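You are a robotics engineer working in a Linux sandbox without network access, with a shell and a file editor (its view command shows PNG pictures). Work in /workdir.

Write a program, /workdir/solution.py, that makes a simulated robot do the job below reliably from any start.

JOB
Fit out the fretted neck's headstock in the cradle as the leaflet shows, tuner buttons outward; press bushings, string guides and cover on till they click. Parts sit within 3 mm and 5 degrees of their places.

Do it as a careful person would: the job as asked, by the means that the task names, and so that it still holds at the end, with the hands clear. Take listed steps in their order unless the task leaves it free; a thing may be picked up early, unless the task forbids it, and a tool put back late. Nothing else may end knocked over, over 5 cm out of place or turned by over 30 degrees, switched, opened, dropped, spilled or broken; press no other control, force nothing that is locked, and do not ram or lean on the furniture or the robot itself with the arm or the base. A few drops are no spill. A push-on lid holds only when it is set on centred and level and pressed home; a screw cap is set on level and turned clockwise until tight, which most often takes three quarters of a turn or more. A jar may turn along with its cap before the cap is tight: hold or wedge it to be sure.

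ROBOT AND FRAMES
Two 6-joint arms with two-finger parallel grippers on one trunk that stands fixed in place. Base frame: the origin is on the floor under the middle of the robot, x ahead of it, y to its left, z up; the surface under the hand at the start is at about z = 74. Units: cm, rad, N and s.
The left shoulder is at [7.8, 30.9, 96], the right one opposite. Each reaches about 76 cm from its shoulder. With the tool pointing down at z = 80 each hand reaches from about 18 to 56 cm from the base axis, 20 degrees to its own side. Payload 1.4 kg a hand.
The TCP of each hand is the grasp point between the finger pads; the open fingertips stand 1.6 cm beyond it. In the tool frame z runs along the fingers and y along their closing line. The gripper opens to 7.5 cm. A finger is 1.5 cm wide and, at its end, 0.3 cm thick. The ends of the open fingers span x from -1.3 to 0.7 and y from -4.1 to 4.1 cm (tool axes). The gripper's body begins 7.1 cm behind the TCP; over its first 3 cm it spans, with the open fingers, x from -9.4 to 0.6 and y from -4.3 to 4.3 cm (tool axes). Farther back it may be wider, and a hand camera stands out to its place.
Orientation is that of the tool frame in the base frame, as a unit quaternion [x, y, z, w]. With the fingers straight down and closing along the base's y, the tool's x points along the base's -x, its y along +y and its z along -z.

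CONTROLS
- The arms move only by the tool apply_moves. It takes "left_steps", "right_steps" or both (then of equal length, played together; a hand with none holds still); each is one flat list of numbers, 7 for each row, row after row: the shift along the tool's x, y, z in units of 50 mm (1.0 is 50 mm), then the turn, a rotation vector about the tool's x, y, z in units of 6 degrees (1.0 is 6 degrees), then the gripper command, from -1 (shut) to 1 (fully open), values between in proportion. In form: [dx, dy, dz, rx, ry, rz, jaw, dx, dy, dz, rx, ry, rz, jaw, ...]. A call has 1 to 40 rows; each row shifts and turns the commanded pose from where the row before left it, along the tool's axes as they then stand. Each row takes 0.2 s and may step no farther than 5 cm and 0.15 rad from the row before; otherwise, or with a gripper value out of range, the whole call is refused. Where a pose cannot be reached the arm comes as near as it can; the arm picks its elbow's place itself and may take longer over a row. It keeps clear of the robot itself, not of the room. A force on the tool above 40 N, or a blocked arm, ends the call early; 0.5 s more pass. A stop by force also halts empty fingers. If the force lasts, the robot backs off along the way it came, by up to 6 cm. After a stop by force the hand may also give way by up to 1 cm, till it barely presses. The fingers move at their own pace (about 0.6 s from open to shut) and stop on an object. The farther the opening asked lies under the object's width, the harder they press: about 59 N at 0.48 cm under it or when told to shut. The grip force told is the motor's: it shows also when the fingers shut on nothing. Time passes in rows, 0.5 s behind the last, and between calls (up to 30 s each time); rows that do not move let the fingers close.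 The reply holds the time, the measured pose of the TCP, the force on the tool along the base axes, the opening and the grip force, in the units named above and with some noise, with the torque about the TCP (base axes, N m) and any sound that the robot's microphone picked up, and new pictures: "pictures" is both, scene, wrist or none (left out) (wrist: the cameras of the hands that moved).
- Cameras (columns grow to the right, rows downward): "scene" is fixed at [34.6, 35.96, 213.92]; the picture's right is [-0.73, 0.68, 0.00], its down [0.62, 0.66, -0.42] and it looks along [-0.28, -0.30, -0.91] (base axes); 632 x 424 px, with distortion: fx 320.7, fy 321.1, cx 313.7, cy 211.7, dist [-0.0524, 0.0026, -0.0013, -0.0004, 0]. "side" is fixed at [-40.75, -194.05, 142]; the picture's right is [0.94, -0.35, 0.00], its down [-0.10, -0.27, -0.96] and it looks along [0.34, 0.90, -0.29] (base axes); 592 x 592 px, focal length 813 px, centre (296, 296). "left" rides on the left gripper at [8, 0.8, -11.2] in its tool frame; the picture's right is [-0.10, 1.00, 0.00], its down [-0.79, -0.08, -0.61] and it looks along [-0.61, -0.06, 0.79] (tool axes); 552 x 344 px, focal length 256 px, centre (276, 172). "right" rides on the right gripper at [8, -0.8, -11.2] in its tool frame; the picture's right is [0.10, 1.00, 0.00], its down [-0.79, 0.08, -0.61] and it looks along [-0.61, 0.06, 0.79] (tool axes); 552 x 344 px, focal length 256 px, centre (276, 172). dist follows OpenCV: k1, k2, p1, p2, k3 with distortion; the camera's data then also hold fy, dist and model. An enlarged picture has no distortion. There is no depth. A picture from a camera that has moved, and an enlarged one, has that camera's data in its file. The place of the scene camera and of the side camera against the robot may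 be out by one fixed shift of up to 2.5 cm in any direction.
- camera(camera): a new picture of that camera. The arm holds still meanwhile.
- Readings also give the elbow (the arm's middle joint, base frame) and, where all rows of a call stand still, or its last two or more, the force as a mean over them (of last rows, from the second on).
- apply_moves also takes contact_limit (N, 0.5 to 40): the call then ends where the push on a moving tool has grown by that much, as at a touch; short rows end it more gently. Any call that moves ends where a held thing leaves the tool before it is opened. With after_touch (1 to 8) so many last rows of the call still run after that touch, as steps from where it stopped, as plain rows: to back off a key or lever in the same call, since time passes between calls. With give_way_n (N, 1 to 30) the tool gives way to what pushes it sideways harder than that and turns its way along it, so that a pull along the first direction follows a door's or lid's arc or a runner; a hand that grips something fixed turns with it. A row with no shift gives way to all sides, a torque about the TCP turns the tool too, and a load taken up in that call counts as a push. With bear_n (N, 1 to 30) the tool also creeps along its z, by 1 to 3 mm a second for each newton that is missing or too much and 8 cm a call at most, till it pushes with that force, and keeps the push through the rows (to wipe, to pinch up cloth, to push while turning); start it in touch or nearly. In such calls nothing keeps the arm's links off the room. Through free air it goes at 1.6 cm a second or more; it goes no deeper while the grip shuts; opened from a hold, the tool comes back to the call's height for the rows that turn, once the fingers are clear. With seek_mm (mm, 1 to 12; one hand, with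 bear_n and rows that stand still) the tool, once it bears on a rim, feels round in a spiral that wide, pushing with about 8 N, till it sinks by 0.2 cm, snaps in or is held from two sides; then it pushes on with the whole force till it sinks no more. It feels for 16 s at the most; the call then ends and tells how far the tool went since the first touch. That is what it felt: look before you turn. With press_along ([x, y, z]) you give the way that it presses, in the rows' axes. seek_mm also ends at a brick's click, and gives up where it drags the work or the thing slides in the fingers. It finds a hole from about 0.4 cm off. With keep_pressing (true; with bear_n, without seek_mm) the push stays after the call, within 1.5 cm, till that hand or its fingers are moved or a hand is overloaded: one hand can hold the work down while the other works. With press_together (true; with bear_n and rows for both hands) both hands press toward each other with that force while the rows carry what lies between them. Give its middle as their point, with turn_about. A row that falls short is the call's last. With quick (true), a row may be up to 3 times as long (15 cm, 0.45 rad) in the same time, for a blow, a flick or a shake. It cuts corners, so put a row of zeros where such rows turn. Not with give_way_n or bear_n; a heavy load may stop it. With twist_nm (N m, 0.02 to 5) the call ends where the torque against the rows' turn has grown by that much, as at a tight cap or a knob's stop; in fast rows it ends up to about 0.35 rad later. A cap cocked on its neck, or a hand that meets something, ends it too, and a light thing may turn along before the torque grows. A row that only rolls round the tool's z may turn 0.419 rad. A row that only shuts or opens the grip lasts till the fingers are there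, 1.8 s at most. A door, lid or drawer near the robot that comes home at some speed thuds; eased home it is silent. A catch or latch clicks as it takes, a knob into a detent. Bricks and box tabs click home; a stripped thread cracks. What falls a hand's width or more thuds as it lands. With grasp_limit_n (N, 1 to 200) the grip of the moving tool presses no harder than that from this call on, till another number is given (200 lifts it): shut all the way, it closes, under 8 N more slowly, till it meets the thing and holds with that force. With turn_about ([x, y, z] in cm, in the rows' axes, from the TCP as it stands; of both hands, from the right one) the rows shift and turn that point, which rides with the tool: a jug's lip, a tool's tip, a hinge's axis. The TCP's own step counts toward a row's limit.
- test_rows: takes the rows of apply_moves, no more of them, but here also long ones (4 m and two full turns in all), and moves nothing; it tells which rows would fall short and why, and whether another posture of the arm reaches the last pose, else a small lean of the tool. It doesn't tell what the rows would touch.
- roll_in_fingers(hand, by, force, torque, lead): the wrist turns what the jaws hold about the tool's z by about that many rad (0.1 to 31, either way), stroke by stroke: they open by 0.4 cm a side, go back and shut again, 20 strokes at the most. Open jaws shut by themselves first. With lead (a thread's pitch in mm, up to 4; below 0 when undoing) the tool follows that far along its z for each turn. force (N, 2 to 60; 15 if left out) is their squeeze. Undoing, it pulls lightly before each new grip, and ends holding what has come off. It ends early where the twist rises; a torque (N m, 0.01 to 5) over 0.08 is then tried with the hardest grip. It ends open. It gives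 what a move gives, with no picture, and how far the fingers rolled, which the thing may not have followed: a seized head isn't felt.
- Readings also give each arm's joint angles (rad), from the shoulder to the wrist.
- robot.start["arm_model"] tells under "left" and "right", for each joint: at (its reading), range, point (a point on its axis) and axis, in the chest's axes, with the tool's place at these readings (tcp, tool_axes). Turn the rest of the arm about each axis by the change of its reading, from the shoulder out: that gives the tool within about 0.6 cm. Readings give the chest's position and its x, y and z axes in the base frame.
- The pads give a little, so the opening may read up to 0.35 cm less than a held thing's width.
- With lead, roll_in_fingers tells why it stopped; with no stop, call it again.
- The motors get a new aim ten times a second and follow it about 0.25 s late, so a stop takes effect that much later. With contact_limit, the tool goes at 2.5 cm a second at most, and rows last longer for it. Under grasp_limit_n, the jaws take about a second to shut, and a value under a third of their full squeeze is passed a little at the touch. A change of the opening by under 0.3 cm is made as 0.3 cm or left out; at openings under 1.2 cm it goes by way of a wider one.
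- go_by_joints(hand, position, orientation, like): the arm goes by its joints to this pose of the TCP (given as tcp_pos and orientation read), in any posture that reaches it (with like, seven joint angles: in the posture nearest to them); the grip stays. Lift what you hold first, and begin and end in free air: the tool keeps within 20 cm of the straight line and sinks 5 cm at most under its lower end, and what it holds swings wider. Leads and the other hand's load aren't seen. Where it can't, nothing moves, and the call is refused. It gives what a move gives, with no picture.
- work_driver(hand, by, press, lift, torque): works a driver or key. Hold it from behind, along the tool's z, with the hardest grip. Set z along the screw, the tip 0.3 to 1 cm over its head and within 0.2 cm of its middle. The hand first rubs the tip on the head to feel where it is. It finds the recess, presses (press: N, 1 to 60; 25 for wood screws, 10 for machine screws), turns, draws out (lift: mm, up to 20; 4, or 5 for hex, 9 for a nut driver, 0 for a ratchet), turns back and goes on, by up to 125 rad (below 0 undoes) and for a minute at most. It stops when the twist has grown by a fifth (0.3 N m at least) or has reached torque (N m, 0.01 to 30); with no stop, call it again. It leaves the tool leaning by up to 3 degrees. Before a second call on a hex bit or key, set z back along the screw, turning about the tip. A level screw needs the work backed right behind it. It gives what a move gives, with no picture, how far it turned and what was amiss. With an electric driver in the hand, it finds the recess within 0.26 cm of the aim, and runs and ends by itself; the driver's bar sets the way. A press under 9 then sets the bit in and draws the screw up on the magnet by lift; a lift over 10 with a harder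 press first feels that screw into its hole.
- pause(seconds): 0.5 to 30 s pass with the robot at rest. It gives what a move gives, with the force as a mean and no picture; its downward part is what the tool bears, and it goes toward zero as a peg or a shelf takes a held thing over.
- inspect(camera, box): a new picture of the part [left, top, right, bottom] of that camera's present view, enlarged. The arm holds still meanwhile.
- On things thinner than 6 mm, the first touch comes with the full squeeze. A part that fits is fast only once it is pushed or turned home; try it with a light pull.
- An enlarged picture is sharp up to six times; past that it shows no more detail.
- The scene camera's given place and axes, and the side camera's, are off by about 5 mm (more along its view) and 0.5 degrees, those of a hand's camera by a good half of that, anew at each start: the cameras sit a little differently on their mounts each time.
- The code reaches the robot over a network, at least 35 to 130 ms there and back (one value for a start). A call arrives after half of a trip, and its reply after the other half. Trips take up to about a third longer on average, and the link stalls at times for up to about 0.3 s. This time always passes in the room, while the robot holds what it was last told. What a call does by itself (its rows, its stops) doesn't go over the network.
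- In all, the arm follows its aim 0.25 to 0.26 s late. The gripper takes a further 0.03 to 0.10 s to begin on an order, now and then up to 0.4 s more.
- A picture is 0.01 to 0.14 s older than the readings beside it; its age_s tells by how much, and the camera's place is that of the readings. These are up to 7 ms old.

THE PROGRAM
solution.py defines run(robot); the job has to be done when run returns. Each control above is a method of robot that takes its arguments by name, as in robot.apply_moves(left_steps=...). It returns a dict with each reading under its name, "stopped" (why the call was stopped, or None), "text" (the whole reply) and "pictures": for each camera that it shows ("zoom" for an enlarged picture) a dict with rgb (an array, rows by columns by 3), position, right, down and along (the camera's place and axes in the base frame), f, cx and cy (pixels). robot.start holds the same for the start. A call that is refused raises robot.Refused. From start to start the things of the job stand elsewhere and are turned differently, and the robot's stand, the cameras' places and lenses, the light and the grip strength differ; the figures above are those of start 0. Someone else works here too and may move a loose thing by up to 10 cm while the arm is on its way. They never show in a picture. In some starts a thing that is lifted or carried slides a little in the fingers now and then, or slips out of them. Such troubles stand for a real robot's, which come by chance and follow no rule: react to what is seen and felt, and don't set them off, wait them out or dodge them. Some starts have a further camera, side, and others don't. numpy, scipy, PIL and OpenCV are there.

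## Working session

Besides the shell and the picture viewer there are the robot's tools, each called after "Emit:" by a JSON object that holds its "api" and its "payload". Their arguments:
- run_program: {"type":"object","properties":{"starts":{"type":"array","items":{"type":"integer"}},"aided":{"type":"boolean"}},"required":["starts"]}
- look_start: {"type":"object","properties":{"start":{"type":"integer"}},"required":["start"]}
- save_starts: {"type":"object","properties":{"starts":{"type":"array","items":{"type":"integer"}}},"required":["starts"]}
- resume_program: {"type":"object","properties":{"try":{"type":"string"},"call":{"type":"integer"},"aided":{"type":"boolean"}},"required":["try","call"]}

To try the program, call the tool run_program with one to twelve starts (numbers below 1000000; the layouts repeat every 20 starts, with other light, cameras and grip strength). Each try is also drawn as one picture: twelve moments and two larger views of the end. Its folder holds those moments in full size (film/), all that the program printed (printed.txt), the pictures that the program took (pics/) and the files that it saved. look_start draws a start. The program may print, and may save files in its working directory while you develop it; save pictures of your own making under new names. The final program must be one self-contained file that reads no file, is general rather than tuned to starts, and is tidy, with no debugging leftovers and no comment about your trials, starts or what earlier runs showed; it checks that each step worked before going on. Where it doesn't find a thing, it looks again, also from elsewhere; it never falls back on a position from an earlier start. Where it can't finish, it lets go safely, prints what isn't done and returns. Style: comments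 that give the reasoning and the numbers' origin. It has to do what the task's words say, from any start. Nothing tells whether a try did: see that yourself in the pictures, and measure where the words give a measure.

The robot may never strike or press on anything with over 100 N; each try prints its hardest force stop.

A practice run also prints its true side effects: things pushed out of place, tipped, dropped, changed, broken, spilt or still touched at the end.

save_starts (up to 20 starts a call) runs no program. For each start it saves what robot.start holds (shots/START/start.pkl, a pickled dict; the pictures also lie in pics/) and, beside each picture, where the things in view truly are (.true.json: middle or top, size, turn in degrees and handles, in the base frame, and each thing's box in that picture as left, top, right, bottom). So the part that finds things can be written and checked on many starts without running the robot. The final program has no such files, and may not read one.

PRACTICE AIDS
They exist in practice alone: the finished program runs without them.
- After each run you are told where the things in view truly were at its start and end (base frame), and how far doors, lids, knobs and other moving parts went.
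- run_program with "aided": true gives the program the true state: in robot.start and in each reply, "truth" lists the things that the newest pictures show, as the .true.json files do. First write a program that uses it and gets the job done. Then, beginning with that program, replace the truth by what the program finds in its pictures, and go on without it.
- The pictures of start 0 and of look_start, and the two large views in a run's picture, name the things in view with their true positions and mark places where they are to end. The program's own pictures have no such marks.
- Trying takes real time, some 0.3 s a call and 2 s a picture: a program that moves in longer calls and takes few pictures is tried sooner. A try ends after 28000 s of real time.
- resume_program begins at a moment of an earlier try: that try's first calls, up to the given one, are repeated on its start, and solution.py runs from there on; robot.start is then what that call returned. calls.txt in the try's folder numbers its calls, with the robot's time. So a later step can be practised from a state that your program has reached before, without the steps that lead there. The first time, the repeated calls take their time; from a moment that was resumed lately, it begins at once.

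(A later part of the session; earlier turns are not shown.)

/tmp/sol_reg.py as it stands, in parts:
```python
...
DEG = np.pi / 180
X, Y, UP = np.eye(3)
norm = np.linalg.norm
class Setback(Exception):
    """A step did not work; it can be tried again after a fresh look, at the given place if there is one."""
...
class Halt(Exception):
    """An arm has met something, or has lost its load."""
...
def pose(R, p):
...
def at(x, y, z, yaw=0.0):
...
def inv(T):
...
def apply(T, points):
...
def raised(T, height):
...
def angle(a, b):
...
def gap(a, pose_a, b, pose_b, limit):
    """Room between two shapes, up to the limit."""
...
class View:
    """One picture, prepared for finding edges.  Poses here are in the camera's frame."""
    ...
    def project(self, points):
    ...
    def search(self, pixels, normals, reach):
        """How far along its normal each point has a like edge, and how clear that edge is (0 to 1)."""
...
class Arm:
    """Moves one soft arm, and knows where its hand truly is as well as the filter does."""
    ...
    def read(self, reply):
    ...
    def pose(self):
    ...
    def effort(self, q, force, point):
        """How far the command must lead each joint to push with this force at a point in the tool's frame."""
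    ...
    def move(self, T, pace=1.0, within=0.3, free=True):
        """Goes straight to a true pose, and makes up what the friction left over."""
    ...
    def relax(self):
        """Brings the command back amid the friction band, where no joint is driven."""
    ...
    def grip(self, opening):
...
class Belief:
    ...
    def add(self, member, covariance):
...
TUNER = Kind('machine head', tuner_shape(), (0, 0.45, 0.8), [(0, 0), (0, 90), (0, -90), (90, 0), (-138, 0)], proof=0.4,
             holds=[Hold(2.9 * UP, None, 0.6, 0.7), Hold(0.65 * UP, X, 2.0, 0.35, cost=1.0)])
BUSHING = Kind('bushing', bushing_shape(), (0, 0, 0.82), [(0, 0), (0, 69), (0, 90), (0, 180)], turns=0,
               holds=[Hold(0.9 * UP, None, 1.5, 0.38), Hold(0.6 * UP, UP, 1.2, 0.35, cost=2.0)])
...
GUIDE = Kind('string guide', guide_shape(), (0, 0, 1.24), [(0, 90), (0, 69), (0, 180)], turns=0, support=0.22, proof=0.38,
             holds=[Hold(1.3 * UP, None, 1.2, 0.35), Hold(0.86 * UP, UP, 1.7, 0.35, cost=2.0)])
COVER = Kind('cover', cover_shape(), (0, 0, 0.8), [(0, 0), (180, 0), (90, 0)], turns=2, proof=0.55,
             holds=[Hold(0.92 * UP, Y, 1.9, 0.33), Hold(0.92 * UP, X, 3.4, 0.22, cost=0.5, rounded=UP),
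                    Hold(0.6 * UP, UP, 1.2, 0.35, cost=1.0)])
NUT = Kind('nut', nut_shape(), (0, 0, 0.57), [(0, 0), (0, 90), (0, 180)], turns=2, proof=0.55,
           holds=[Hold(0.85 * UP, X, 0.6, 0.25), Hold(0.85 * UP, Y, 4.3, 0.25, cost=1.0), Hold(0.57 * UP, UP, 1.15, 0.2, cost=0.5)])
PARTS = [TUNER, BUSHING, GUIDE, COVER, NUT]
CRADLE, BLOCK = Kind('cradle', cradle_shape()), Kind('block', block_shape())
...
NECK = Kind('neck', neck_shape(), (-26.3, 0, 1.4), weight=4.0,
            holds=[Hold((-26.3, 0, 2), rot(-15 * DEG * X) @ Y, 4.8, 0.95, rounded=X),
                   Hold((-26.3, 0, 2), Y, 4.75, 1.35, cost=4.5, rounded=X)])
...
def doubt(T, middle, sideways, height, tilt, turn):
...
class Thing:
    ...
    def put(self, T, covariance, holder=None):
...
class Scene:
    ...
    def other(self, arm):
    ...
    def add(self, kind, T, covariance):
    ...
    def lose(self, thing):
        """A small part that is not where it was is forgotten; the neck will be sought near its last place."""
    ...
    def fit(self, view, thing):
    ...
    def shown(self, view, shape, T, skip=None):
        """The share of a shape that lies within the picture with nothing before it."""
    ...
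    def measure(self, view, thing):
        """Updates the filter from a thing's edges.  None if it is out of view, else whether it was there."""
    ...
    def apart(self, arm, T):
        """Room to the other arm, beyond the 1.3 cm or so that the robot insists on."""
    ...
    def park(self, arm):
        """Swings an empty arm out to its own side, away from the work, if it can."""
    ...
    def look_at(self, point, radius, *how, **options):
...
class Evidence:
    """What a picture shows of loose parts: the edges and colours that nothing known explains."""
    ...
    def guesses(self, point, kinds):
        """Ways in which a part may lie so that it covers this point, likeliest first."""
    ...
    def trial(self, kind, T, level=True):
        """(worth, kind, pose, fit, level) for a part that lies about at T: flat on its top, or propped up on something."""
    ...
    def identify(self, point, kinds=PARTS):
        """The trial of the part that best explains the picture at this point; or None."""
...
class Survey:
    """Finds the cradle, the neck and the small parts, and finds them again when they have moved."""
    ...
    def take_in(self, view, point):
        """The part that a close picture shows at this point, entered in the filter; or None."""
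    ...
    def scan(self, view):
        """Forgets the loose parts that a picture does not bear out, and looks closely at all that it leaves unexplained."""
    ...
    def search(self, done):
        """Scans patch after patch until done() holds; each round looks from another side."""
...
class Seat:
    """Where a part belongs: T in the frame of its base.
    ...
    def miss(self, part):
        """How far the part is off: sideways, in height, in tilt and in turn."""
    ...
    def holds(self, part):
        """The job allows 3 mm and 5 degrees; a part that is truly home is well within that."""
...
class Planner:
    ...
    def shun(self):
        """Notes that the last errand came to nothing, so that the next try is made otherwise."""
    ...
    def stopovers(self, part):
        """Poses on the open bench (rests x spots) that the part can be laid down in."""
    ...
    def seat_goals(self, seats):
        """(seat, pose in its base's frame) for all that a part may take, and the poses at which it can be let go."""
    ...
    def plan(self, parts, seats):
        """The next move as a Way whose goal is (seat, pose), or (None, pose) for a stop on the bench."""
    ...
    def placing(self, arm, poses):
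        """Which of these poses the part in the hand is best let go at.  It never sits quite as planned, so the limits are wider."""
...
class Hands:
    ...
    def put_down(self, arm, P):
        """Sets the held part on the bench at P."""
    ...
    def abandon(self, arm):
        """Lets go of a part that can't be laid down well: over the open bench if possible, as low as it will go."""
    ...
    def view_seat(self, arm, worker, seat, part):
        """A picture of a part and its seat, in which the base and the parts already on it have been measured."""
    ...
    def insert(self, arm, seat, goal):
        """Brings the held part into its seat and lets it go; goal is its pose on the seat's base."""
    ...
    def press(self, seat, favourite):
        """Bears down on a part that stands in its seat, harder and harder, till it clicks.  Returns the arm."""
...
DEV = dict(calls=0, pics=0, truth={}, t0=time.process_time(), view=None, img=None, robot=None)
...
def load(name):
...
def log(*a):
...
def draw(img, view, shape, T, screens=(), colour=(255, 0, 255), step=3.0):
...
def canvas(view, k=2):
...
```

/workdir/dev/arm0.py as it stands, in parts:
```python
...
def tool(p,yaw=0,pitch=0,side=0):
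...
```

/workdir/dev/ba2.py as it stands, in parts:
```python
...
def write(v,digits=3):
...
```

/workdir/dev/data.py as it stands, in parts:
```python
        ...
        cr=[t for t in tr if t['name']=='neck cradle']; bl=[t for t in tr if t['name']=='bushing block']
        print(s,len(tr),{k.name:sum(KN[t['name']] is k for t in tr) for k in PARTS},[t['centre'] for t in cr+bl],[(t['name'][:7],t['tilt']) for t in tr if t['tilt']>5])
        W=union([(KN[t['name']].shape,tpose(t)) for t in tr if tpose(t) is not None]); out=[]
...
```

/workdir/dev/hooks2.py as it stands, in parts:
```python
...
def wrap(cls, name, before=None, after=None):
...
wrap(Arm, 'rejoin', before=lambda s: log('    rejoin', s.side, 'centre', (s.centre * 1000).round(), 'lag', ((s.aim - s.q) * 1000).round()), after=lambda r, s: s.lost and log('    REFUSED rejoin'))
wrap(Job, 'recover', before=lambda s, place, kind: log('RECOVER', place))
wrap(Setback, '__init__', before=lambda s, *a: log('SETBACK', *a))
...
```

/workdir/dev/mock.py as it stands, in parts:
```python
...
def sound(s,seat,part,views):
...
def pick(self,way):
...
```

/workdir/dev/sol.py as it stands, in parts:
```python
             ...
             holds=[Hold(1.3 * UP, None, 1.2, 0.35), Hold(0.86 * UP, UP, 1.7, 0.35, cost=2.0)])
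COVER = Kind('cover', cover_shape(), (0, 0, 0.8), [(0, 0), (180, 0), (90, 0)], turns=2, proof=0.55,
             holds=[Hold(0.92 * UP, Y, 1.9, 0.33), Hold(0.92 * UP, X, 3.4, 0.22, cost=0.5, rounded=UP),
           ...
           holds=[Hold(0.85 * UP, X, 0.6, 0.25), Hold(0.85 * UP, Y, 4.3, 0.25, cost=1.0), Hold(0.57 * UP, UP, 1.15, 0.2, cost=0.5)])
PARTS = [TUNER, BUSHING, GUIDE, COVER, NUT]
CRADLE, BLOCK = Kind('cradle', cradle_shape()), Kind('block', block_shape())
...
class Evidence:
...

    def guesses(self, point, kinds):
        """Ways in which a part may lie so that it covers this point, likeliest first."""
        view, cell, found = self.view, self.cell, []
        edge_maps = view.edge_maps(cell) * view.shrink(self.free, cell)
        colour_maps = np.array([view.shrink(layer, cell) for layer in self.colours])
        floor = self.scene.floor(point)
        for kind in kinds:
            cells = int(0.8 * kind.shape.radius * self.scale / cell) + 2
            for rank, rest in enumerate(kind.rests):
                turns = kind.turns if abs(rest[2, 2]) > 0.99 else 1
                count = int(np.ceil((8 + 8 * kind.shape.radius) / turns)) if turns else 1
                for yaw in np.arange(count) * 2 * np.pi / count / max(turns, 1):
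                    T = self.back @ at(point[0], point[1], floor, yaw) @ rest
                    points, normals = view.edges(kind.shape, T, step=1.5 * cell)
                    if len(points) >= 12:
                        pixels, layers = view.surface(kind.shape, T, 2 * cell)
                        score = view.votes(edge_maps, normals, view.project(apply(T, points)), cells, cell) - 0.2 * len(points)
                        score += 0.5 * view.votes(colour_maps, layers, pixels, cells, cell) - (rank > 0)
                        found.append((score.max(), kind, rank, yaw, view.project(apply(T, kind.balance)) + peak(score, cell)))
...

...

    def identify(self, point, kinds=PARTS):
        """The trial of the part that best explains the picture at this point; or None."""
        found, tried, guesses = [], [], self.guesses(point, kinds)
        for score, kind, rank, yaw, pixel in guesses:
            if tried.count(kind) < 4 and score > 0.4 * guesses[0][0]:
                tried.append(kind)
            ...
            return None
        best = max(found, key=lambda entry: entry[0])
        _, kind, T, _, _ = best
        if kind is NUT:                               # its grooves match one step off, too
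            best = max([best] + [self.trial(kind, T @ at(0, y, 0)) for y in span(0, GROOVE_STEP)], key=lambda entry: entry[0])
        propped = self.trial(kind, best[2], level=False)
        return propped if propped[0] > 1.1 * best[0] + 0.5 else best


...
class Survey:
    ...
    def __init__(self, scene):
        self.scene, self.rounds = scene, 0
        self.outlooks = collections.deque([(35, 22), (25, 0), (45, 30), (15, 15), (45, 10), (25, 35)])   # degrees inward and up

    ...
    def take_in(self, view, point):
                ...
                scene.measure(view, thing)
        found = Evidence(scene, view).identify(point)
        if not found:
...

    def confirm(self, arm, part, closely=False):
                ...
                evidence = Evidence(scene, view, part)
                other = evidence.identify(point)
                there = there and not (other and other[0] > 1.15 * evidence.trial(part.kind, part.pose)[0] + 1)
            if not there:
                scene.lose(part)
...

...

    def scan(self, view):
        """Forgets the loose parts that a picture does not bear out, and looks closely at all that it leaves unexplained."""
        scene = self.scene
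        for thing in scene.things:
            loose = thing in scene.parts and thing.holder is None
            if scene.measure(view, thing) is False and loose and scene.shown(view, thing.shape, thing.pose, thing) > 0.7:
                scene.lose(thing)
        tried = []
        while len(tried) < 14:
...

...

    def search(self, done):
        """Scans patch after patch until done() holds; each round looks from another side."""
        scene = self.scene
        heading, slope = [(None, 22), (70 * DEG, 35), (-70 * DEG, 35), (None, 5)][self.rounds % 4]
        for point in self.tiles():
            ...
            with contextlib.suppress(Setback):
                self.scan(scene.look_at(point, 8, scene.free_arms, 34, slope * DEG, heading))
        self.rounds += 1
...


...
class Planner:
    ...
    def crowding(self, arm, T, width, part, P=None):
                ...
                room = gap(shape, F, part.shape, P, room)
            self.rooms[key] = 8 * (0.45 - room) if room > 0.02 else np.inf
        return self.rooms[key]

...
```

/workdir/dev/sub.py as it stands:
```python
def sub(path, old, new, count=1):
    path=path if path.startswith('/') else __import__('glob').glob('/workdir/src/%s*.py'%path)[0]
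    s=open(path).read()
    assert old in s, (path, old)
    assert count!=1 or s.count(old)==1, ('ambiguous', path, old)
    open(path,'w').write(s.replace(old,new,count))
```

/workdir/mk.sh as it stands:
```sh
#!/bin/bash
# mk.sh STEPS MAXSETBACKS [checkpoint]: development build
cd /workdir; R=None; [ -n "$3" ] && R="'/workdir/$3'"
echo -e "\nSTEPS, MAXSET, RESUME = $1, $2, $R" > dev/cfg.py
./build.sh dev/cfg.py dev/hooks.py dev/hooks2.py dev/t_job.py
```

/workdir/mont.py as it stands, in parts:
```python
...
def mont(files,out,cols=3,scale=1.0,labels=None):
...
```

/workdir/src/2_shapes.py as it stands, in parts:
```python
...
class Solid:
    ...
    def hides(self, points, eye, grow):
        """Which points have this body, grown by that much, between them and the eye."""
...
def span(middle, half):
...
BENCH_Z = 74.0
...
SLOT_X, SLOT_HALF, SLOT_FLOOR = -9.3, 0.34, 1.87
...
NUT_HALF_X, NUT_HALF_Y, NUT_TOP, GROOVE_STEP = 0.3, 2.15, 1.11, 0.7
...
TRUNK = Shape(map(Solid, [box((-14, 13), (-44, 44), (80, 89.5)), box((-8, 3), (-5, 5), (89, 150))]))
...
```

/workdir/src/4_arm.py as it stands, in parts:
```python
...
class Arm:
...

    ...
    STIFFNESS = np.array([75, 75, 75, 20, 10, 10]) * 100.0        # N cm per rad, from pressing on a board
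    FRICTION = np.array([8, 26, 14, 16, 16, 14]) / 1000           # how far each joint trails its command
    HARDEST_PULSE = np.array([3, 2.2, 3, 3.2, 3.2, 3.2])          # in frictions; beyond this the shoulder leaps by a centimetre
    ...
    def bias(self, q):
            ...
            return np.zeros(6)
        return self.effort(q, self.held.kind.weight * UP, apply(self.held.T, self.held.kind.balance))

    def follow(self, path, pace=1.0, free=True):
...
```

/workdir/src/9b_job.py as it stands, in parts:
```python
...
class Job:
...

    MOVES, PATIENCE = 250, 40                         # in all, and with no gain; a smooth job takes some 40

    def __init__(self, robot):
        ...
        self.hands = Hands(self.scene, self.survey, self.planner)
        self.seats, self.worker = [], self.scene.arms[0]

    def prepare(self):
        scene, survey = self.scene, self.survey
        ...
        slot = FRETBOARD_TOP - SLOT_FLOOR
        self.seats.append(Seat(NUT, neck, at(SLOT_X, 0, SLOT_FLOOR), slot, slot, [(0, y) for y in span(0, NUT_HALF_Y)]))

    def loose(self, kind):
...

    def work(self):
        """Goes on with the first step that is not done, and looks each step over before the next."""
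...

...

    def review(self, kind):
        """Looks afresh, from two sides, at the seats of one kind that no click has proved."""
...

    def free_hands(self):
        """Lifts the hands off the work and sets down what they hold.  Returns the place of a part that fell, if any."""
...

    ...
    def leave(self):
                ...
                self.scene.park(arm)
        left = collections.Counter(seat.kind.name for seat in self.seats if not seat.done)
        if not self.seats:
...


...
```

```bash
cd /workdir/dev && cat > /tmp/x.py <<'E'
from sub import sub
sub('4', """        return self.effort(q, self.held.kind.weight * UP, apply(self.held.T, self.held.kind.balance))
""", """        return self.HANGING * self.effort(q, self.held.kind.weight * UP, apply(self.held.T, self.held.kind.balance))
""")
sub('4', """    FRICTION = np.array([8,""", """    HANGING = np.array([1, 0.9, 1, 2.2, 1.15, 1])                 # how much more each joint gives to a load that hangs free
    FRICTION = np.array([8,""")
sub('5', "[(0, 0), (180, 0), (90, 0)], turns=2, proof=0.55", "[(0, 0), (50, 0), (180, 0), (90, 0)], turns=2, proof=0.55")
sub('6', """        best = max(found, key=lambda entry: entry[0])
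        _, kind, T, _, _ = best
""", """        found.sort(key=lambda entry: -entry[0])
        _, kind, T, _, _ = best = found[0]
""")
sub('6', """        propped = self.trial(kind, best[2], level=False)
""", """        propped = max((self.trial(kind, T, level=False) for _, kind, T, _, _ in [best] + found[1:3]), key=lambda entry: entry[0])
""")
sub('6', "def identify(self, point, kinds=PARTS):", "def identify(self, point, kinds):")
sub('7', """        self.scene, self.rounds = scene, 0
""", """        self.scene, self.rounds, self.about = scene, 0, PARTS             # about: the kinds that may still lie about
""")
sub('7', "found = Evidence(scene, view).identify(point)", "found = Evidence(scene, view).identify(point, self.about)")
sub('7', """                other = evidence.identify(point)
                there = there and not (other and other[0] > 1.15 * evidence.trial(part.kind, part.pose)[0] + 1)
""", """                other = evidence.identify(point, self.about)
                if other and norm((apply(other[2], other[1].balance) - point)[:2]) < 1.2:          # a rival for the same spot
                    there = there and other[0] < 1.15 * evidence.trial(part.kind, part.pose)[0] + 1
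""")
sub('7', """    def scan(self, view):
        \"\"\"Forgets the loose parts that a picture does not bear out, and looks closely at all that it leaves unexplained.\"\"\"
        scene = self.scene
        for thing in scene.things:
            loose = thing in scene.parts and thing.holder is None
            if scene.measure(view, thing) is False and loose and scene.shown(view, thing.shape, thing.pose, thing) > 0.7:
                scene.lose(thing)
""", """    def scan(self, point, radius, slope=20 * DEG, heading=None, afresh=False):
        \"\"\"Looks closely at all that a picture leaves unexplained.  Loose parts that it does not bear out are forgotten first.\"\"\"
        scene = self.scene
        view = scene.look_at(point, radius, scene.free_arms, 34, slope, heading)
        for thing in scene.things:
            loose = thing in scene.parts and thing.holder is None
            if (scene.measure(view, thing) is False or afresh) and loose and scene.shown(view, thing.shape, thing.pose, thing) > 0.7:
                scene.lose(thing)
""")
sub('7', """    def search(self, done):
        \"\"\"Scans patch after patch until done() holds; each round looks from another side.\"\"\"
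        scene = self.scene
""", """    def search(self, done, afresh=False):
        \"\"\"Scans patch after patch until done() holds; each round looks from another side.

        Afresh, it also questions the parts that it knows: one of them may be the missing one, mistaken.\"\"\"
""")
sub('7', "self.scan(scene.look_at(point, 8, scene.free_arms, 34, slope * DEG, heading))", "self.scan(point, 8, slope * DEG, heading, afresh)")
sub('8', """        \"\"\"A cost for little room round the fingers; the part counts only if it lies at P.\"\"\"""",
 """        \"\"\"A cost for little room round the fingers, or for the trunk in the camera's way.  The part counts only if it lies at P.\"\"\"""")
sub('8', """            self.rooms[key] = 8 * (0.45 - room) if room > 0.02 else np.inf
""", """            blind = TRUNK.solids[0].hides(apply(raised(T, 4), [arm.lens[:3, 3]]), T[:3, 3], 0.5)[0]
            self.rooms[key] = 8 * (0.45 - room) + 6 * blind if room > 0.02 else np.inf
""")
sub('9b', "MOVES, PATIENCE = 250, 40  ", "MOVES, PATIENCE = 200, 24  ")
sub('9b', """        self.seats, self.worker = [], self.scene.arms[0]
""", """        self.seats, self.worker = [], self.scene.arms[0]
        self.doubts = []                              # places where something was amiss
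""")
sub('9b', """        self.seats.append(Seat(NUT, neck, at(SLOT_X, 0, SLOT_FLOOR), slot, slot, [(0, y) for y in span(0, NUT_HALF_Y)]))
""", """        # The fingertips reach the fretboard before the nut is down; it sinks the rest by itself.
        self.seats.append(Seat(NUT, neck, at(SLOT_X, 0, SLOT_FLOOR), slot, slot - 0.2, [(0, y) for y in span(0, NUT_HALF_Y)]))
""")
s=open('/workdir/src/9b_job.py').read()
a=s.index("    def work(self):"); b=s.index("    def review(self, kind):")
s=s[:a]+'''    def attempt(self, action, *arguments):
        """Runs an action and returns whether it went well."""
        self.scene.errand = None
        try:
            action(*arguments)
        except (Setback, Halt, self.scene.robot.Refused) as setback:
            print('Setback:', setback)
            self.planner.shun()
            self.doubts.append(getattr(setback, 'place', None))
            return False
        return True

    def work(self):
        """Goes on with the first step that is not done, and looks each step over before the next."""
        step, idle = None, 0
        for _ in range(self.MOVES):
            left = [seat for seat in self.seats if not seat.done]
            kind = left[0].kind if left else None
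            self.survey.about = [sort for sort in PARTS if sort is step or any(seat.kind is sort for seat in left)] or PARTS
            if any(arm.held for arm in self.scene.arms):
                well = False
            elif not self.seats:
                well = self.attempt(self.prepare)
            elif step and step is not kind:
                kind, step = step, None
                well = self.attempt(self.review, kind)
            elif left:
                step = kind
                well = self.attempt(self.advance, kind, [seat for seat in left if seat.kind is kind])
            else:
                return
            if not well:
                self.recover(kind)
            idle = 0 if sum(not seat.done for seat in self.seats) < len(left) else idle + 1
            if idle > self.PATIENCE:
                return

    def advance(self, kind, seats):
        """One move: presses a part that waits for it, or brings a part to its seat or a step nearer."""
        hands, planner = self.hands, self.planner
        for seat in seats:
            if seat.part and seat.clicks:
                self.worker = hands.press(seat, self.worker)
                if not seat.clicked:
                    planner.shun()
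            if seat.part:
                return self.check(seat)
        if not any(self.survey.search(lambda: self.loose(kind), afresh) for afresh in (False, True)):
            raise Setback(f'no {kind.name} is to be seen')
        way = planner.plan(self.loose(kind), seats)
        arm = self.worker = way.arm
        hands.pick(way)
        seat, goal = way.goal
        if seat is None:
            return hands.put_down(arm, goal)
        goals, poses = planner.seat_goals(seats)
        seat, goal = goals[planner.placing(arm, poses)]
        hands.insert(arm, seat, goal)
        self.check(seat)

    def check(self, seat):
        """Looks at a part that has just been left in its seat: from where the cameras are, and in doubt from new sides."""
        if not self.judge(seat, [self.hands.view_seat(arm, self.worker, seat, seat.part) for arm in self.scene.arms], final=False):
            self.review(seat.kind)
        if not seat.part:
            raise Setback(f'the {seat.kind.name} is not in its seat', seat.pose[:3, 3])

    def judge(self, seat, views, final=True):
        """Whether a seat is done or holds a part that waits to be pressed.  If not, and that is final, it counts as empty."""
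        scene = self.scene
        part = seat.part = seat.part or scene.add(seat.kind, seat.pose, np.zeros((6, 6)))
        seen = self.survey.sound(seat, part, views) > seat.kind.proof
        sideways, height, tilt, _ = seat.miss(part)
        # A click proves a push fit.  If none was heard, a part that five hard pushes leave flush counts as home.
        seat.done = seat.clicked or seen and seat.holds(part) and (not seat.clicks or seat.presses >= 5)
        waits = seen and seat.clicks and seat.presses < 6 and sideways < 0.25 and height < seat.travel - 0.1 and tilt < 15 * DEG
        if final and not (seat.done or waits):
            seat.part = None
            if seen:
                part.put(part.pose, doubt(part.pose, np.zeros(3), 0.3, 0.1, *[4 * DEG / max(part.shape.radius, 2)] * 2))
            else:
                scene.lose(part)
        return seat.done or waits

'''+s[b:]
a=s.index("    def free_hands(self):"); b=s.index("        left = collections.Counter(")
s=s[:a]+'''    def free_hand(self, arm):
        """Lifts a hand off the work and sets down what it holds."""
        scene, part = self.scene, arm.held
        arm.relax()
        if part and arm.width < 0.1:
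            self.doubts.append(part.place)
            arm.held = None
            scene.lose(part)
        if arm.tool[2, 3] < BENCH_Z + 9:
            if scene.apart(arm, raised(arm.tool, 3)) < 1.5:
                scene.park(scene.other(arm))
            with contextlib.suppress(Setback):
                arm.move(raised(arm.tool, 3), pace=0.5, free=False)
        if arm.held:
            try:
                stops = self.planner.stopovers(part).reshape(-1, 4, 4)
                self.hands.put_down(arm, stops[self.planner.placing(arm, stops)])
            except Setback:
                if part is scene.neck:
                    raise
                self.hands.abandon(arm)
                self.doubts.append(part.place)

    def recover(self, kind):
        """Frees the hands and brings what is known up to date: the large things, the seats, the places in doubt."""
        scene = self.scene
        for arm in scene.arms:
            self.attempt(self.free_hand, arm)
        if not self.seats or any(arm.held for arm in scene.arms):
            return
        for thing in self.loose(NECK) + self.loose(BLOCK):
            self.attempt(self.survey.follow_up, thing)
        for step in {kind, TUNER if kind is NECK and scene.neck.pose[2, 3] < BENCH_Z + 1 else kind}:
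            self.attempt(self.review, step)
        places, self.doubts = [place for place in self.doubts if place is not None], []
        for place in places:
            self.attempt(self.survey.scan, np.r_[place[:2], BENCH_Z + 1], 12)

    def leave(self):
        """Lets go of everything, swings both arms away, and says what is not done."""
        for arm in self.scene.arms:
            self.attempt(self.free_hand, arm)
            if arm.held:
                self.attempt(self.hands.abandon, arm)
        for arm in self.scene.arms:
            self.attempt(self.scene.park, arm)
'''+s[b:]
open('/workdir/src/9b_job.py','w').write(s)
sub('/workdir/dev/hooks2.py',"wrap(Job, 'recover', before=lambda s, place, kind: log('RECOVER', place))","wrap(Job, 'recover', before=lambda s, kind: log('RECOVER', s.doubts))")
E
python3 - < /tmp/x.py; cat t_job.py; cat mock.py | head -80; grep -n "def hides" -A14 ../src/2_shapes.py
```

```text
def run(robot):
    import traceback
    robot = Recorder(robot)
    job = None
    try:
        if RESUME:
            job = load(RESUME)
            DEV['calls'] = int(RESUME[-8:-4])
        else:
            job = Job(robot)
        job.work()
        checkpoint(job)
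        job.leave()
    except StopIteration:
        print('stopped by limit', collections.Counter(s.kind.name for s in job.seats if not s.done))
    except Exception:
        print(traceback.format_exc()[-1500:])
    flush_overlay()
    print(DEV['calls'], DEV['pics'])


def _limit(*a, **k):
    DEV['setbacks'] = DEV.get('setbacks', 0) + 1
    if DEV['setbacks'] > MAXSET or DEV['pics'] > STEPS:
        raise StopIteration


wrap(Job, 'recover', before=_limit)
wrap(Job, 'prepare', after=lambda r, job: report(job.scene))


def _limit2(*a, **k):
    if DEV['pics'] > STEPS:
        raise StopIteration


wrap(Job, 'advance', before=_limit2)
"""Flow test: perfect arms, no pictures."""
import sys; sys.path.insert(0,'/workdir'); sys.path.insert(0,'/workdir/dev')
from data import *
import sol, traceback
np.set_printoptions(precision=3, suppress=True, linewidth=170)
class Refused(Exception): pass
class FakeRobot:
    Refused=Refused
    def __init__(s,st): s.start=st; s.state={k:v for k,v in st.items() if k.startswith(('left_','right_'))}; s.rows=0
    def test_rows(s,**k): DEV['calls']+=1; return dict(text='ok')
    def apply_moves(s,pictures=None,**k):
        DEV['calls']+=1
        for arm in s.scene.arms:
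            rows=k.get(arm.side+'_steps')
            if rows is None: continue
            rows=np.reshape(rows,(-1,7)); s.rows+=len(rows)+2.5
            assert len(rows)<=40 and norm(rows[:,:3],axis=1).max()<=1 and norm(rows[:,3:6],axis=1).max()*6*DEG<=0.15 and abs(rows[:,6]).max()<=1
            T=arm.command; q=np.array(s.state[arm.side+'_joint angles'])[arm.kin.MOVING]; aim=arm.aim
            for r in rows:
                T=T@twist(np.r_[r[:3]*5,r[3:6]*6*DEG]); aim=arm.kin.refine(T,aim)
                a=aim-arm.bias(aim)
                q=np.clip(q,a-arm.FRICTION,a+arm.FRICTION)
            if s.block: q=s.block(arm,q)
            T=arm.kin.forward(q); full=np.zeros(7); full[arm.kin.MOVING]=q
            w=(rows[-1,6]+1)*3.75
            if w<0.05 and s.width: w=s.width
            s.state.update({arm.side+'_joint angles':full,arm.side+'_tcp_pos':T[:3,3],arm.side+'_orientation':Rotation.from_matrix(T[:3,:3]).as_quat(),arm.side+'_width':w})
        return dict(s.state,stopped=None,text='heard: snap' if s.block else '')
    block=None; width=0
def picture(self,arm,point,radius):
    DEV['pics']+=1; DEV['calls']+=1
    v=View(dict(rgb=np.zeros((344,552,3)),f=256,cx=276,cy=172)); v.arm=arm
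    X=apply(inv(arm.camera),point); u=v.project(X)
    if not v.inside(u): log('!!! point out of view',arm.side,u)
    return v
Scene.picture=picture
Scene.measure=lambda s,v,t: True
Scene.accept=None
def sound(s,seat,part,views):
    if not seat.part: return 0
    part.put(raised(seat.T,0.12*(seat.clicks and not seat.clicked)),np.eye(6)*1e-4,seat.base); return 0.7
Survey.sound=sound
Survey.follow_up=lambda *a:None
Survey.scan=lambda s,v: None
sol.Evidence=type('E',(),dict(__init__=lambda *a:None,identify=lambda *a:None))
_pick=Hands.pick
def pick(self,way):
    R.width=way.hold.width-0.2
    try: return _pick(self,way)
    finally: pass
Hands.pick=pick
_lg=Hands.let_go
def let_go(self,arm,base=None):
    R.width=0; return _lg(self,arm,base)
Hands.let_go=let_go
_bear=Arm.bear
def bear(self,*a):
    q0=self.q; R.block=lambda arm,q:q0
    _bear(self,*a); R.block=None
Arm.bear=bear
def setup(s):
    global R
    st=pickle.load(open('/workdir/shots/%d/start.pkl'%s,'rb')); R=FakeRobot(st); DEV['robot']=R
    J=Job(R); S=R.scene=J.scene
    for t in pickle.load(open('/workdir/runs/014_start%d/label.pkl'%s,'rb'))['truth']:
        k=KN[t['name']]; T=tpose(t)
        if T is None:
            rest=min(k.rests,key=lambda r:abs(np.arccos(r[2,2])/DEG-t['tilt'])); T=at(*t['centre'][:2],74.0 if t['centre'][2]<75.3 else 75.32,t['yaw']*DEG)@rest
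        th=Thing(S.belief,k,T,np.eye(6)*1e-4)
        if k is CRADLE: S.cradle=th
        elif k is NECK: S.neck=th
        elif k is BLOCK: S.block=th
        else: S.parts.append(th)
    J.survey.find_fixtures=J.survey.calibrate=lambda:None
    _s=J.survey.search
    J.survey.search=lambda done,points=None: bool(done())
    return J
if __name__=='__main__':
    for s in map(int,sys.argv[1:]):
        DEV.update(calls=0,pics=0,t0=time.process_time())
19:    def hides(self, points, eye, grow):
20-        """Which points have this body, grown by that much, between them and the eye."""
21-        hidden = np.zeros(len(points), bool)
22-        rays, toward = points - eye, self.middle - eye
23-        miss = toward @ toward - (rays @ toward) ** 2 / (rays * rays).sum(1)
24-        near = np.flatnonzero(miss < (self.radius + abs(grow)) ** 2)
25-        if len(near):
26-            start = points[near] @ self.normals.T + self.offsets - grow
27-            slope = self.normals @ eye + self.offsets - grow - start
28-            cross = -start / np.where(slope == 0, 1e-12, slope)
29-            enter = np.where(slope < 0, cross, 0).max(1, initial=0)
30-            hidden[near] = enter < np.where(slope >= 0, cross, 1).min(1, initial=1)
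31-        return hidden
32-
33-    def skin(self):
```

```bash
cd /workdir/dev && cat > /tmp/x.py <<'E'
from sub import sub
sub('5',"PARTS = [TUNER, BUSHING, GUIDE, COVER, NUT]","KIT = {TUNER: 6, BUSHING: 6, GUIDE: 2, COVER: 1, NUT: 1}")
sub('7',"""        self.scene, self.rounds, self.about = scene, 0, PARTS             # about: the kinds that may still lie about
""","""        self.scene, self.rounds = scene, 0
""")
sub('7',"identify(point, self.about)\n        if not found","identify(point)\n        if not found")
sub('7',"identify(point, self.about)","identify(point)")
sub('6',"def identify(self, point, kinds):","def identify(self, point):")
sub('6',"self.guesses(point, kinds)\n","self.guesses(point)\n")
sub('6',"def guesses(self, point, kinds):","def guesses(self, point):")
sub('6',"""        for kind in kinds:
""","""        for kind in collections.Counter(KIT) - collections.Counter(part.kind for part in self.scene.parts if part.holder):
""")
sub('6','''"""Ways in which a part may lie so that it covers this point, likeliest first."""''','''"""Ways in which a part that is not yet fitted may lie so that it covers this point, likeliest first."""''')
sub('9b',"""            self.survey.about = [sort for sort in PARTS if sort is step or any(seat.kind is sort for seat in left)] or PARTS
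""","")
sub('/workdir/dev/mock.py',"Survey.scan=lambda s,v: None","Survey.scan=lambda s,*a: None")
sub('/workdir/dev/data.py',"for k in PARTS","for k in KIT")
E
python3 - < /tmp/x.py; cd ..; grep -n PARTS src/*.py; ./mk.sh 800 14; cd dev; cat > /tmp/x.py <<'E'
from data import *
from mont import mont
ims=[]
for st,n,p in ((114,20,(61.4,25.5,74.8)),(112,515,(57.6,17.9,76.1)),(112,523,(57.6,17.9,76.1)),(112,540,(57.6,17.9,76.1)),(112,546,(57.6,17.9,76.1)),(112,553,(57.6,17.9,76.1)),(112,562,(57.6,17.9,76.1)),(106,434,(47.3,15.9,76.2))):
    folder='/workdir/runs/024_start%d'%st; p=np.array(p)
    d=load(folder+'/snap/%03d.pkl'%n); S=d['scene']; v=View(d['picture']); v.arm=d['arm']
    for t in list(S.parts):
        if norm(t.place-p)<2: S.lose(t)
    for th in S.things:
        if norm(apply(th.pose, th.shape.middle) - p) < th.shape.radius + 6: S.measure(v,th)
    t0=time.time(); e=Evidence(S,v); o=e.identify(p)
    print(st,n,'%s w%.1f s%.2f lev%d tilt%.0f'%(o[1].name,o[0],o[3].support,o[4],angle((v.arm.camera@o[3].T)[:3,2],UP)/DEG),apply(v.arm.camera@o[3].T,o[1].balance).round(2),round(time.time()-t0,2))
    img=canvas(v,3); draw(img,v,o[1].shape,o[3].T,(),(255,0,255),3)
    c=(v.project(apply(inv(v.arm.camera),p))*3).astype(int); r=int(2.8*3*v.f/norm(p-v.arm.camera[:3,3]))
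    img=cv2.copyMakeBorder(img,r,r,r,r,0)[c[1]:c[1]+2*r,c[0]:c[0]+2*r]
    img=cv2.resize(img,(300,300),interpolation=cv2.INTER_AREA)[...,::-1].copy(); ims.append(img)
mont(ims,'/workdir/v/a.png',4)
E
python3 - < /tmp/x.py
```

```text
built
114 20 cover w15.0 s0.92 lev1 tilt50 [60.71 24.43 74.76] 0.69
112 515 cover w16.2 s0.88 lev1 tilt51 [57.46 18.03 76.22] 0.29
112 523 cover w9.3 s0.79 lev1 tilt50 [57.52 17.91 76.22] 0.42
112 540 cover w9.7 s0.80 lev0 tilt49 [57.56 17.78 76.14] 0.43
112 546 cover w11.3 s0.89 lev1 tilt50 [57.51 17.87 76.36] 0.34
112 553 cover w16.4 s0.82 lev1 tilt49 [57.47 17.87 76.18] 0.35
112 562 cover w7.8 s0.82 lev1 tilt50 [57.43 17.84 76.17] 0.4
106 434 cover w10.7 s0.73 lev1 tilt9 [47.26 15.86 76.21] 0.29
```

View /workdir/v/a.png

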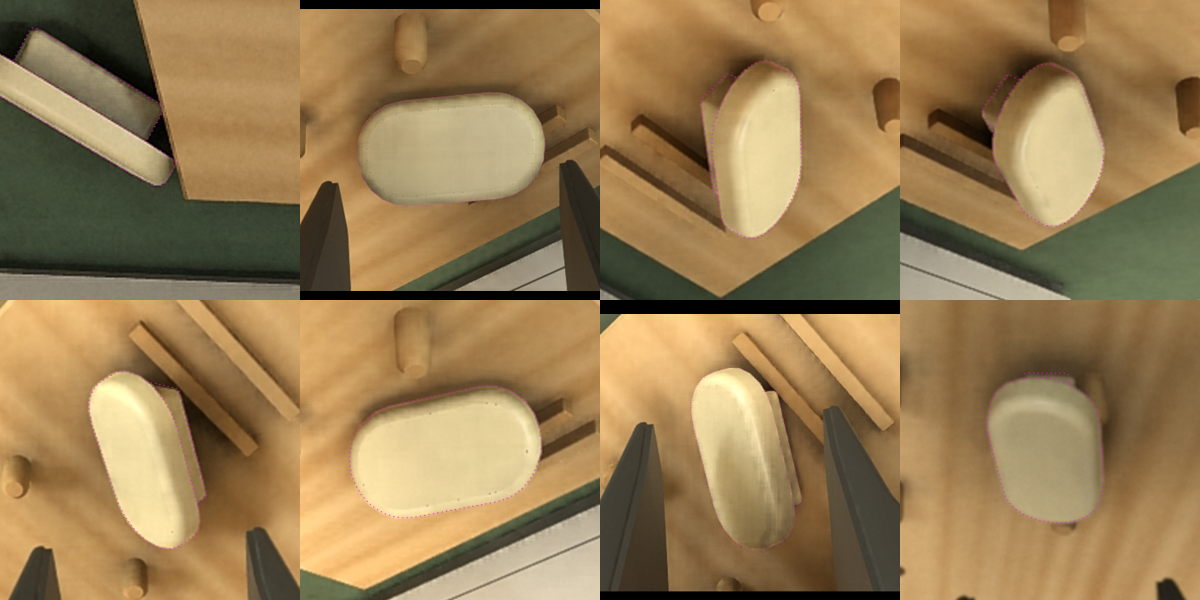

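```bash
cd /workdir/dev && ls ../runs/024_start114/ck | tail -16 | tr '\n' ' '; ls ../runs/024_start112/ck | tail -16| tr '\n' ' '; cat > /tmp/x.py <<'E'
from data import *
np.set_printoptions(precision=2,suppress=True,linewidth=170)
for st,n,p,c in ((114,20,(61.4,25.5,74.8),1260),(112,515,(57.6,17.9,76.1),1612)):
    folder='/workdir/runs/024_start%d'%st; p=np.array(p)
    d=load(folder+'/snap/%03d.pkl'%n); S=d['scene']; v=View(d['picture']); v.arm=d['arm']
    for t in list(S.parts):
        if norm(t.place-p)<2: S.lose(t)
    part=Survey(S).take_in(v,p); rel=inv(S.block.pose)@part.pose
    ck=[f for f in sorted(glob.glob(folder+'/ck/*.pkl')) if int(f[-8:-4])<=c][-1]
    J=load(ck); S=J.scene
    for t in list(S.parts):
        if norm(t.place-p)<2: S.lose(t)
    part=S.add(COVER,S.block.pose@rel,np.eye(6)*1e-4)
    print(ck,part.place,'gap to block',gap(part.shape,part.pose,S.block.shape,S.block.pose,2))
    t0=time.time()
    try: w=J.planner.plan([part],[s for s in J.seats if s.kind is COVER]); print(w.hold.rough,w.hold.width,w.hold.point,time.time()-t0)
    except Setback as e: print(e)
E
python3 - < /tmp/x.py
```

```text
1145.pkl 1214.pkl 1244.pkl 1302.pkl 1362.pkl 1415.pkl 1472.pkl 1531.pkl 1591.pkl 1644.pkl 1697.pkl 1757.pkl 1817.pkl 1870.pkl 1923.pkl 1983.pkl 1474.pkl 1500.pkl 1579.pkl 1606.pkl 1631.pkl 1652.pkl 1688.pkl 1708.pkl 1729.pkl 1751.pkl 1776.pkl 1813.pkl 1880.pkl 1906.pkl 1937.pkl 2052.pkl [c0 p0 cpu1] take_in [61.4 25.5 74.8] TAKEN cover w15.0 s0.92 tilt50 lev1 shown1.00
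/workdir/runs/024_start114/ck/1244.pkl [60.59 24.2  74.8 ] gap to block 0.14197089042725342
[c0 p0 cpu2] PLAN cover [60.6 24.2 74.8] left cost 8.7 hold -1 yaw -66 pitch 40 open 3.7 STOPOVER [32.5 -7.8 74.3]
True 3.2191601354634978 [ 0.02 -0.01  0.81] 1.305121898651123
[c0 p0 cpu3] take_in [57.6 17.9 76.1] TAKEN cover w16.2 s0.88 tilt51 lev1 shown1.00
/workdir/runs/024_start112/ck/1606.pkl [57.54 17.96 76.14] gap to block 0.007361082314198741
[c0 p0 cpu3] PLAN cover [57.5 18.  76.1] left cost 9.2 hold 1 yaw -37 pitch 25 open 3.9 STOPOVER [32.9  6.9 74. ]
False 3.4 [0.   0.   0.92] 0.26734137535095215
```

```bash
cd /workdir && cat runs/*/log.txt | grep "STOPPED" | sed 's/.*STOPPED//; s/row [0-9]*//; s/left\|right//' | cut -c1-110 | sort | uniq -c | sort -rn | head; cat runs/*/log.txt | grep "TEXT" | grep -v "taken\|stops so far" | sed 's/.*TEXT//; s/[0-9.]\+/N/g; s/left\|right//' | cut -c1-70 | sort | uniq -c | sort -rn | head -20; cat dev/slips.py | head -30; ls runs | cut -c1-3 | uniq -c | tail -12
```

```text
     34  stopped in  ( hand): the arm was blocked (hand on something outside); the commanded pose is now the measured 
      3  stopped in  ( hand): the force on the tool passed its limit at 40 N (the readings are from after the stop); t
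    176  heard: snap
     39   hand out of reach, approached as far as the arm can: row N (row N: t
import re,glob,sys
Z={'machine head':77.9,'tuner bushing':78.3,'string guide':78.6,'slotted bone nut':79.6,'truss rod cover':78.4,'fretted neck':78.4}
N={'machine head':'machine head','bushing':'tuner bushing','string guide':'string guide','nut':'slotted bone nut','cover':'truss rod cover','neck':'fretted neck'}
for f in sorted(glob.glob('/workdir/runs/02[%s]_start*/log.txt'%sys.argv[1])):
    kind=None; first=True; out=[]; held=None
    for l in open(f):
        m=re.search(r'INSERT ([a-z ]+) \[',l)
        if m: kind=N[m.group(1)]; first=True; flagged=False; ph=held
        m=re.search(r' held (\[.*\]) tilt',l)
        if m: held=m.group(1)
        m=re.search(r'p(\d+) cpu.*observe xy .* h ([-\d.]+) tilt ([\d.]+).*TRUTH ([a-z ]+) \[([^\]]*)\] yaw ([-\d.]+) tilt (\d+)',l)
        if m and m.group(4)==kind and not flagged:
            z=float(m.group(5).split(',')[2]); h=float(m.group(2)); d=z-Z[kind]-h
            if abs(z-Z[kind])<0.11 and h>0.5 and kind!='fretted neck': continue   # a seated neighbour
            if abs(d)>0.3 or abs(int(m.group(7))-float(m.group(3)))>4:
                flagged=True; out.append('p%s %s h %.2f dz %.2f tilt %s/%s%s'%(m.group(1),kind.split()[-1],h,d,m.group(3),m.group(7),' first' if first else ''))
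            first=False
    print(f.split('/')[-2],'; '.join(out))
      4 013
     10 014
      5 015
      4 016
      2 017
      1 018
      6 019
      2 020
      8 021
     12 022
      1 023
     12 024
```

```bash
cd /workdir && cat mk.sh && cat >> dev/hooks2.py <<'E'


# ---- test only: in starts from 1000 on, my own fingers open in mid-carry, to exercise the recovery
START = int(os.getcwd().split('start')[-1]) if re.search(r'start\d+$', os.getcwd()) else 0
if START >= 1000:
    _rng, _follow = np.random.default_rng(START), Arm.follow

    def follow_drop(self, path, pace=1.0, free=True):
        if self.held and self.held.kind is not NECK and DEV.get('drops', 0) < 5 and len(path) > 3 and pace == 0.7 and free and _rng.random() < 0.12:
            DEV['drops'] = DEV.get('drops', 0) + 1
            _follow(self, path[:_rng.integers(2, len(path) + 1)], pace, free)
            log('DROP', self.held.kind.name, self.held.place.round(1))
            self.grip(self.width + 0.8)
            self.grip(0)
            raise Halt('the held thing left the tool')
        return _follow(self, path, pace, free)
    Arm.follow = follow_drop
E
./mk.sh 1000 22 && cd dev && timeout 500 python3 mock.py 1 2>&1 | tail -5
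```

```text
#!/bin/bash
# mk.sh STEPS MAXSETBACKS [checkpoint]: development build
cd /workdir; R=None; [ -n "$3" ] && R="'/workdir/$3'"
echo -e "\nSTEPS, MAXSET, RESUME = $1, $2, $R" > dev/cfg.py
./build.sh dev/cfg.py dev/hooks.py dev/hooks2.py dev/t_job.py
built
[c904 p356 cpu87] CHECK nut done
[c904 p356 cpu87] REVIEW nut
[c910 p358 cpu87]   seats DDDDDDDDDDDDDDDDD
All parts are fitted.
[c916 p358 cpu87] END 1 robot time 1002
```

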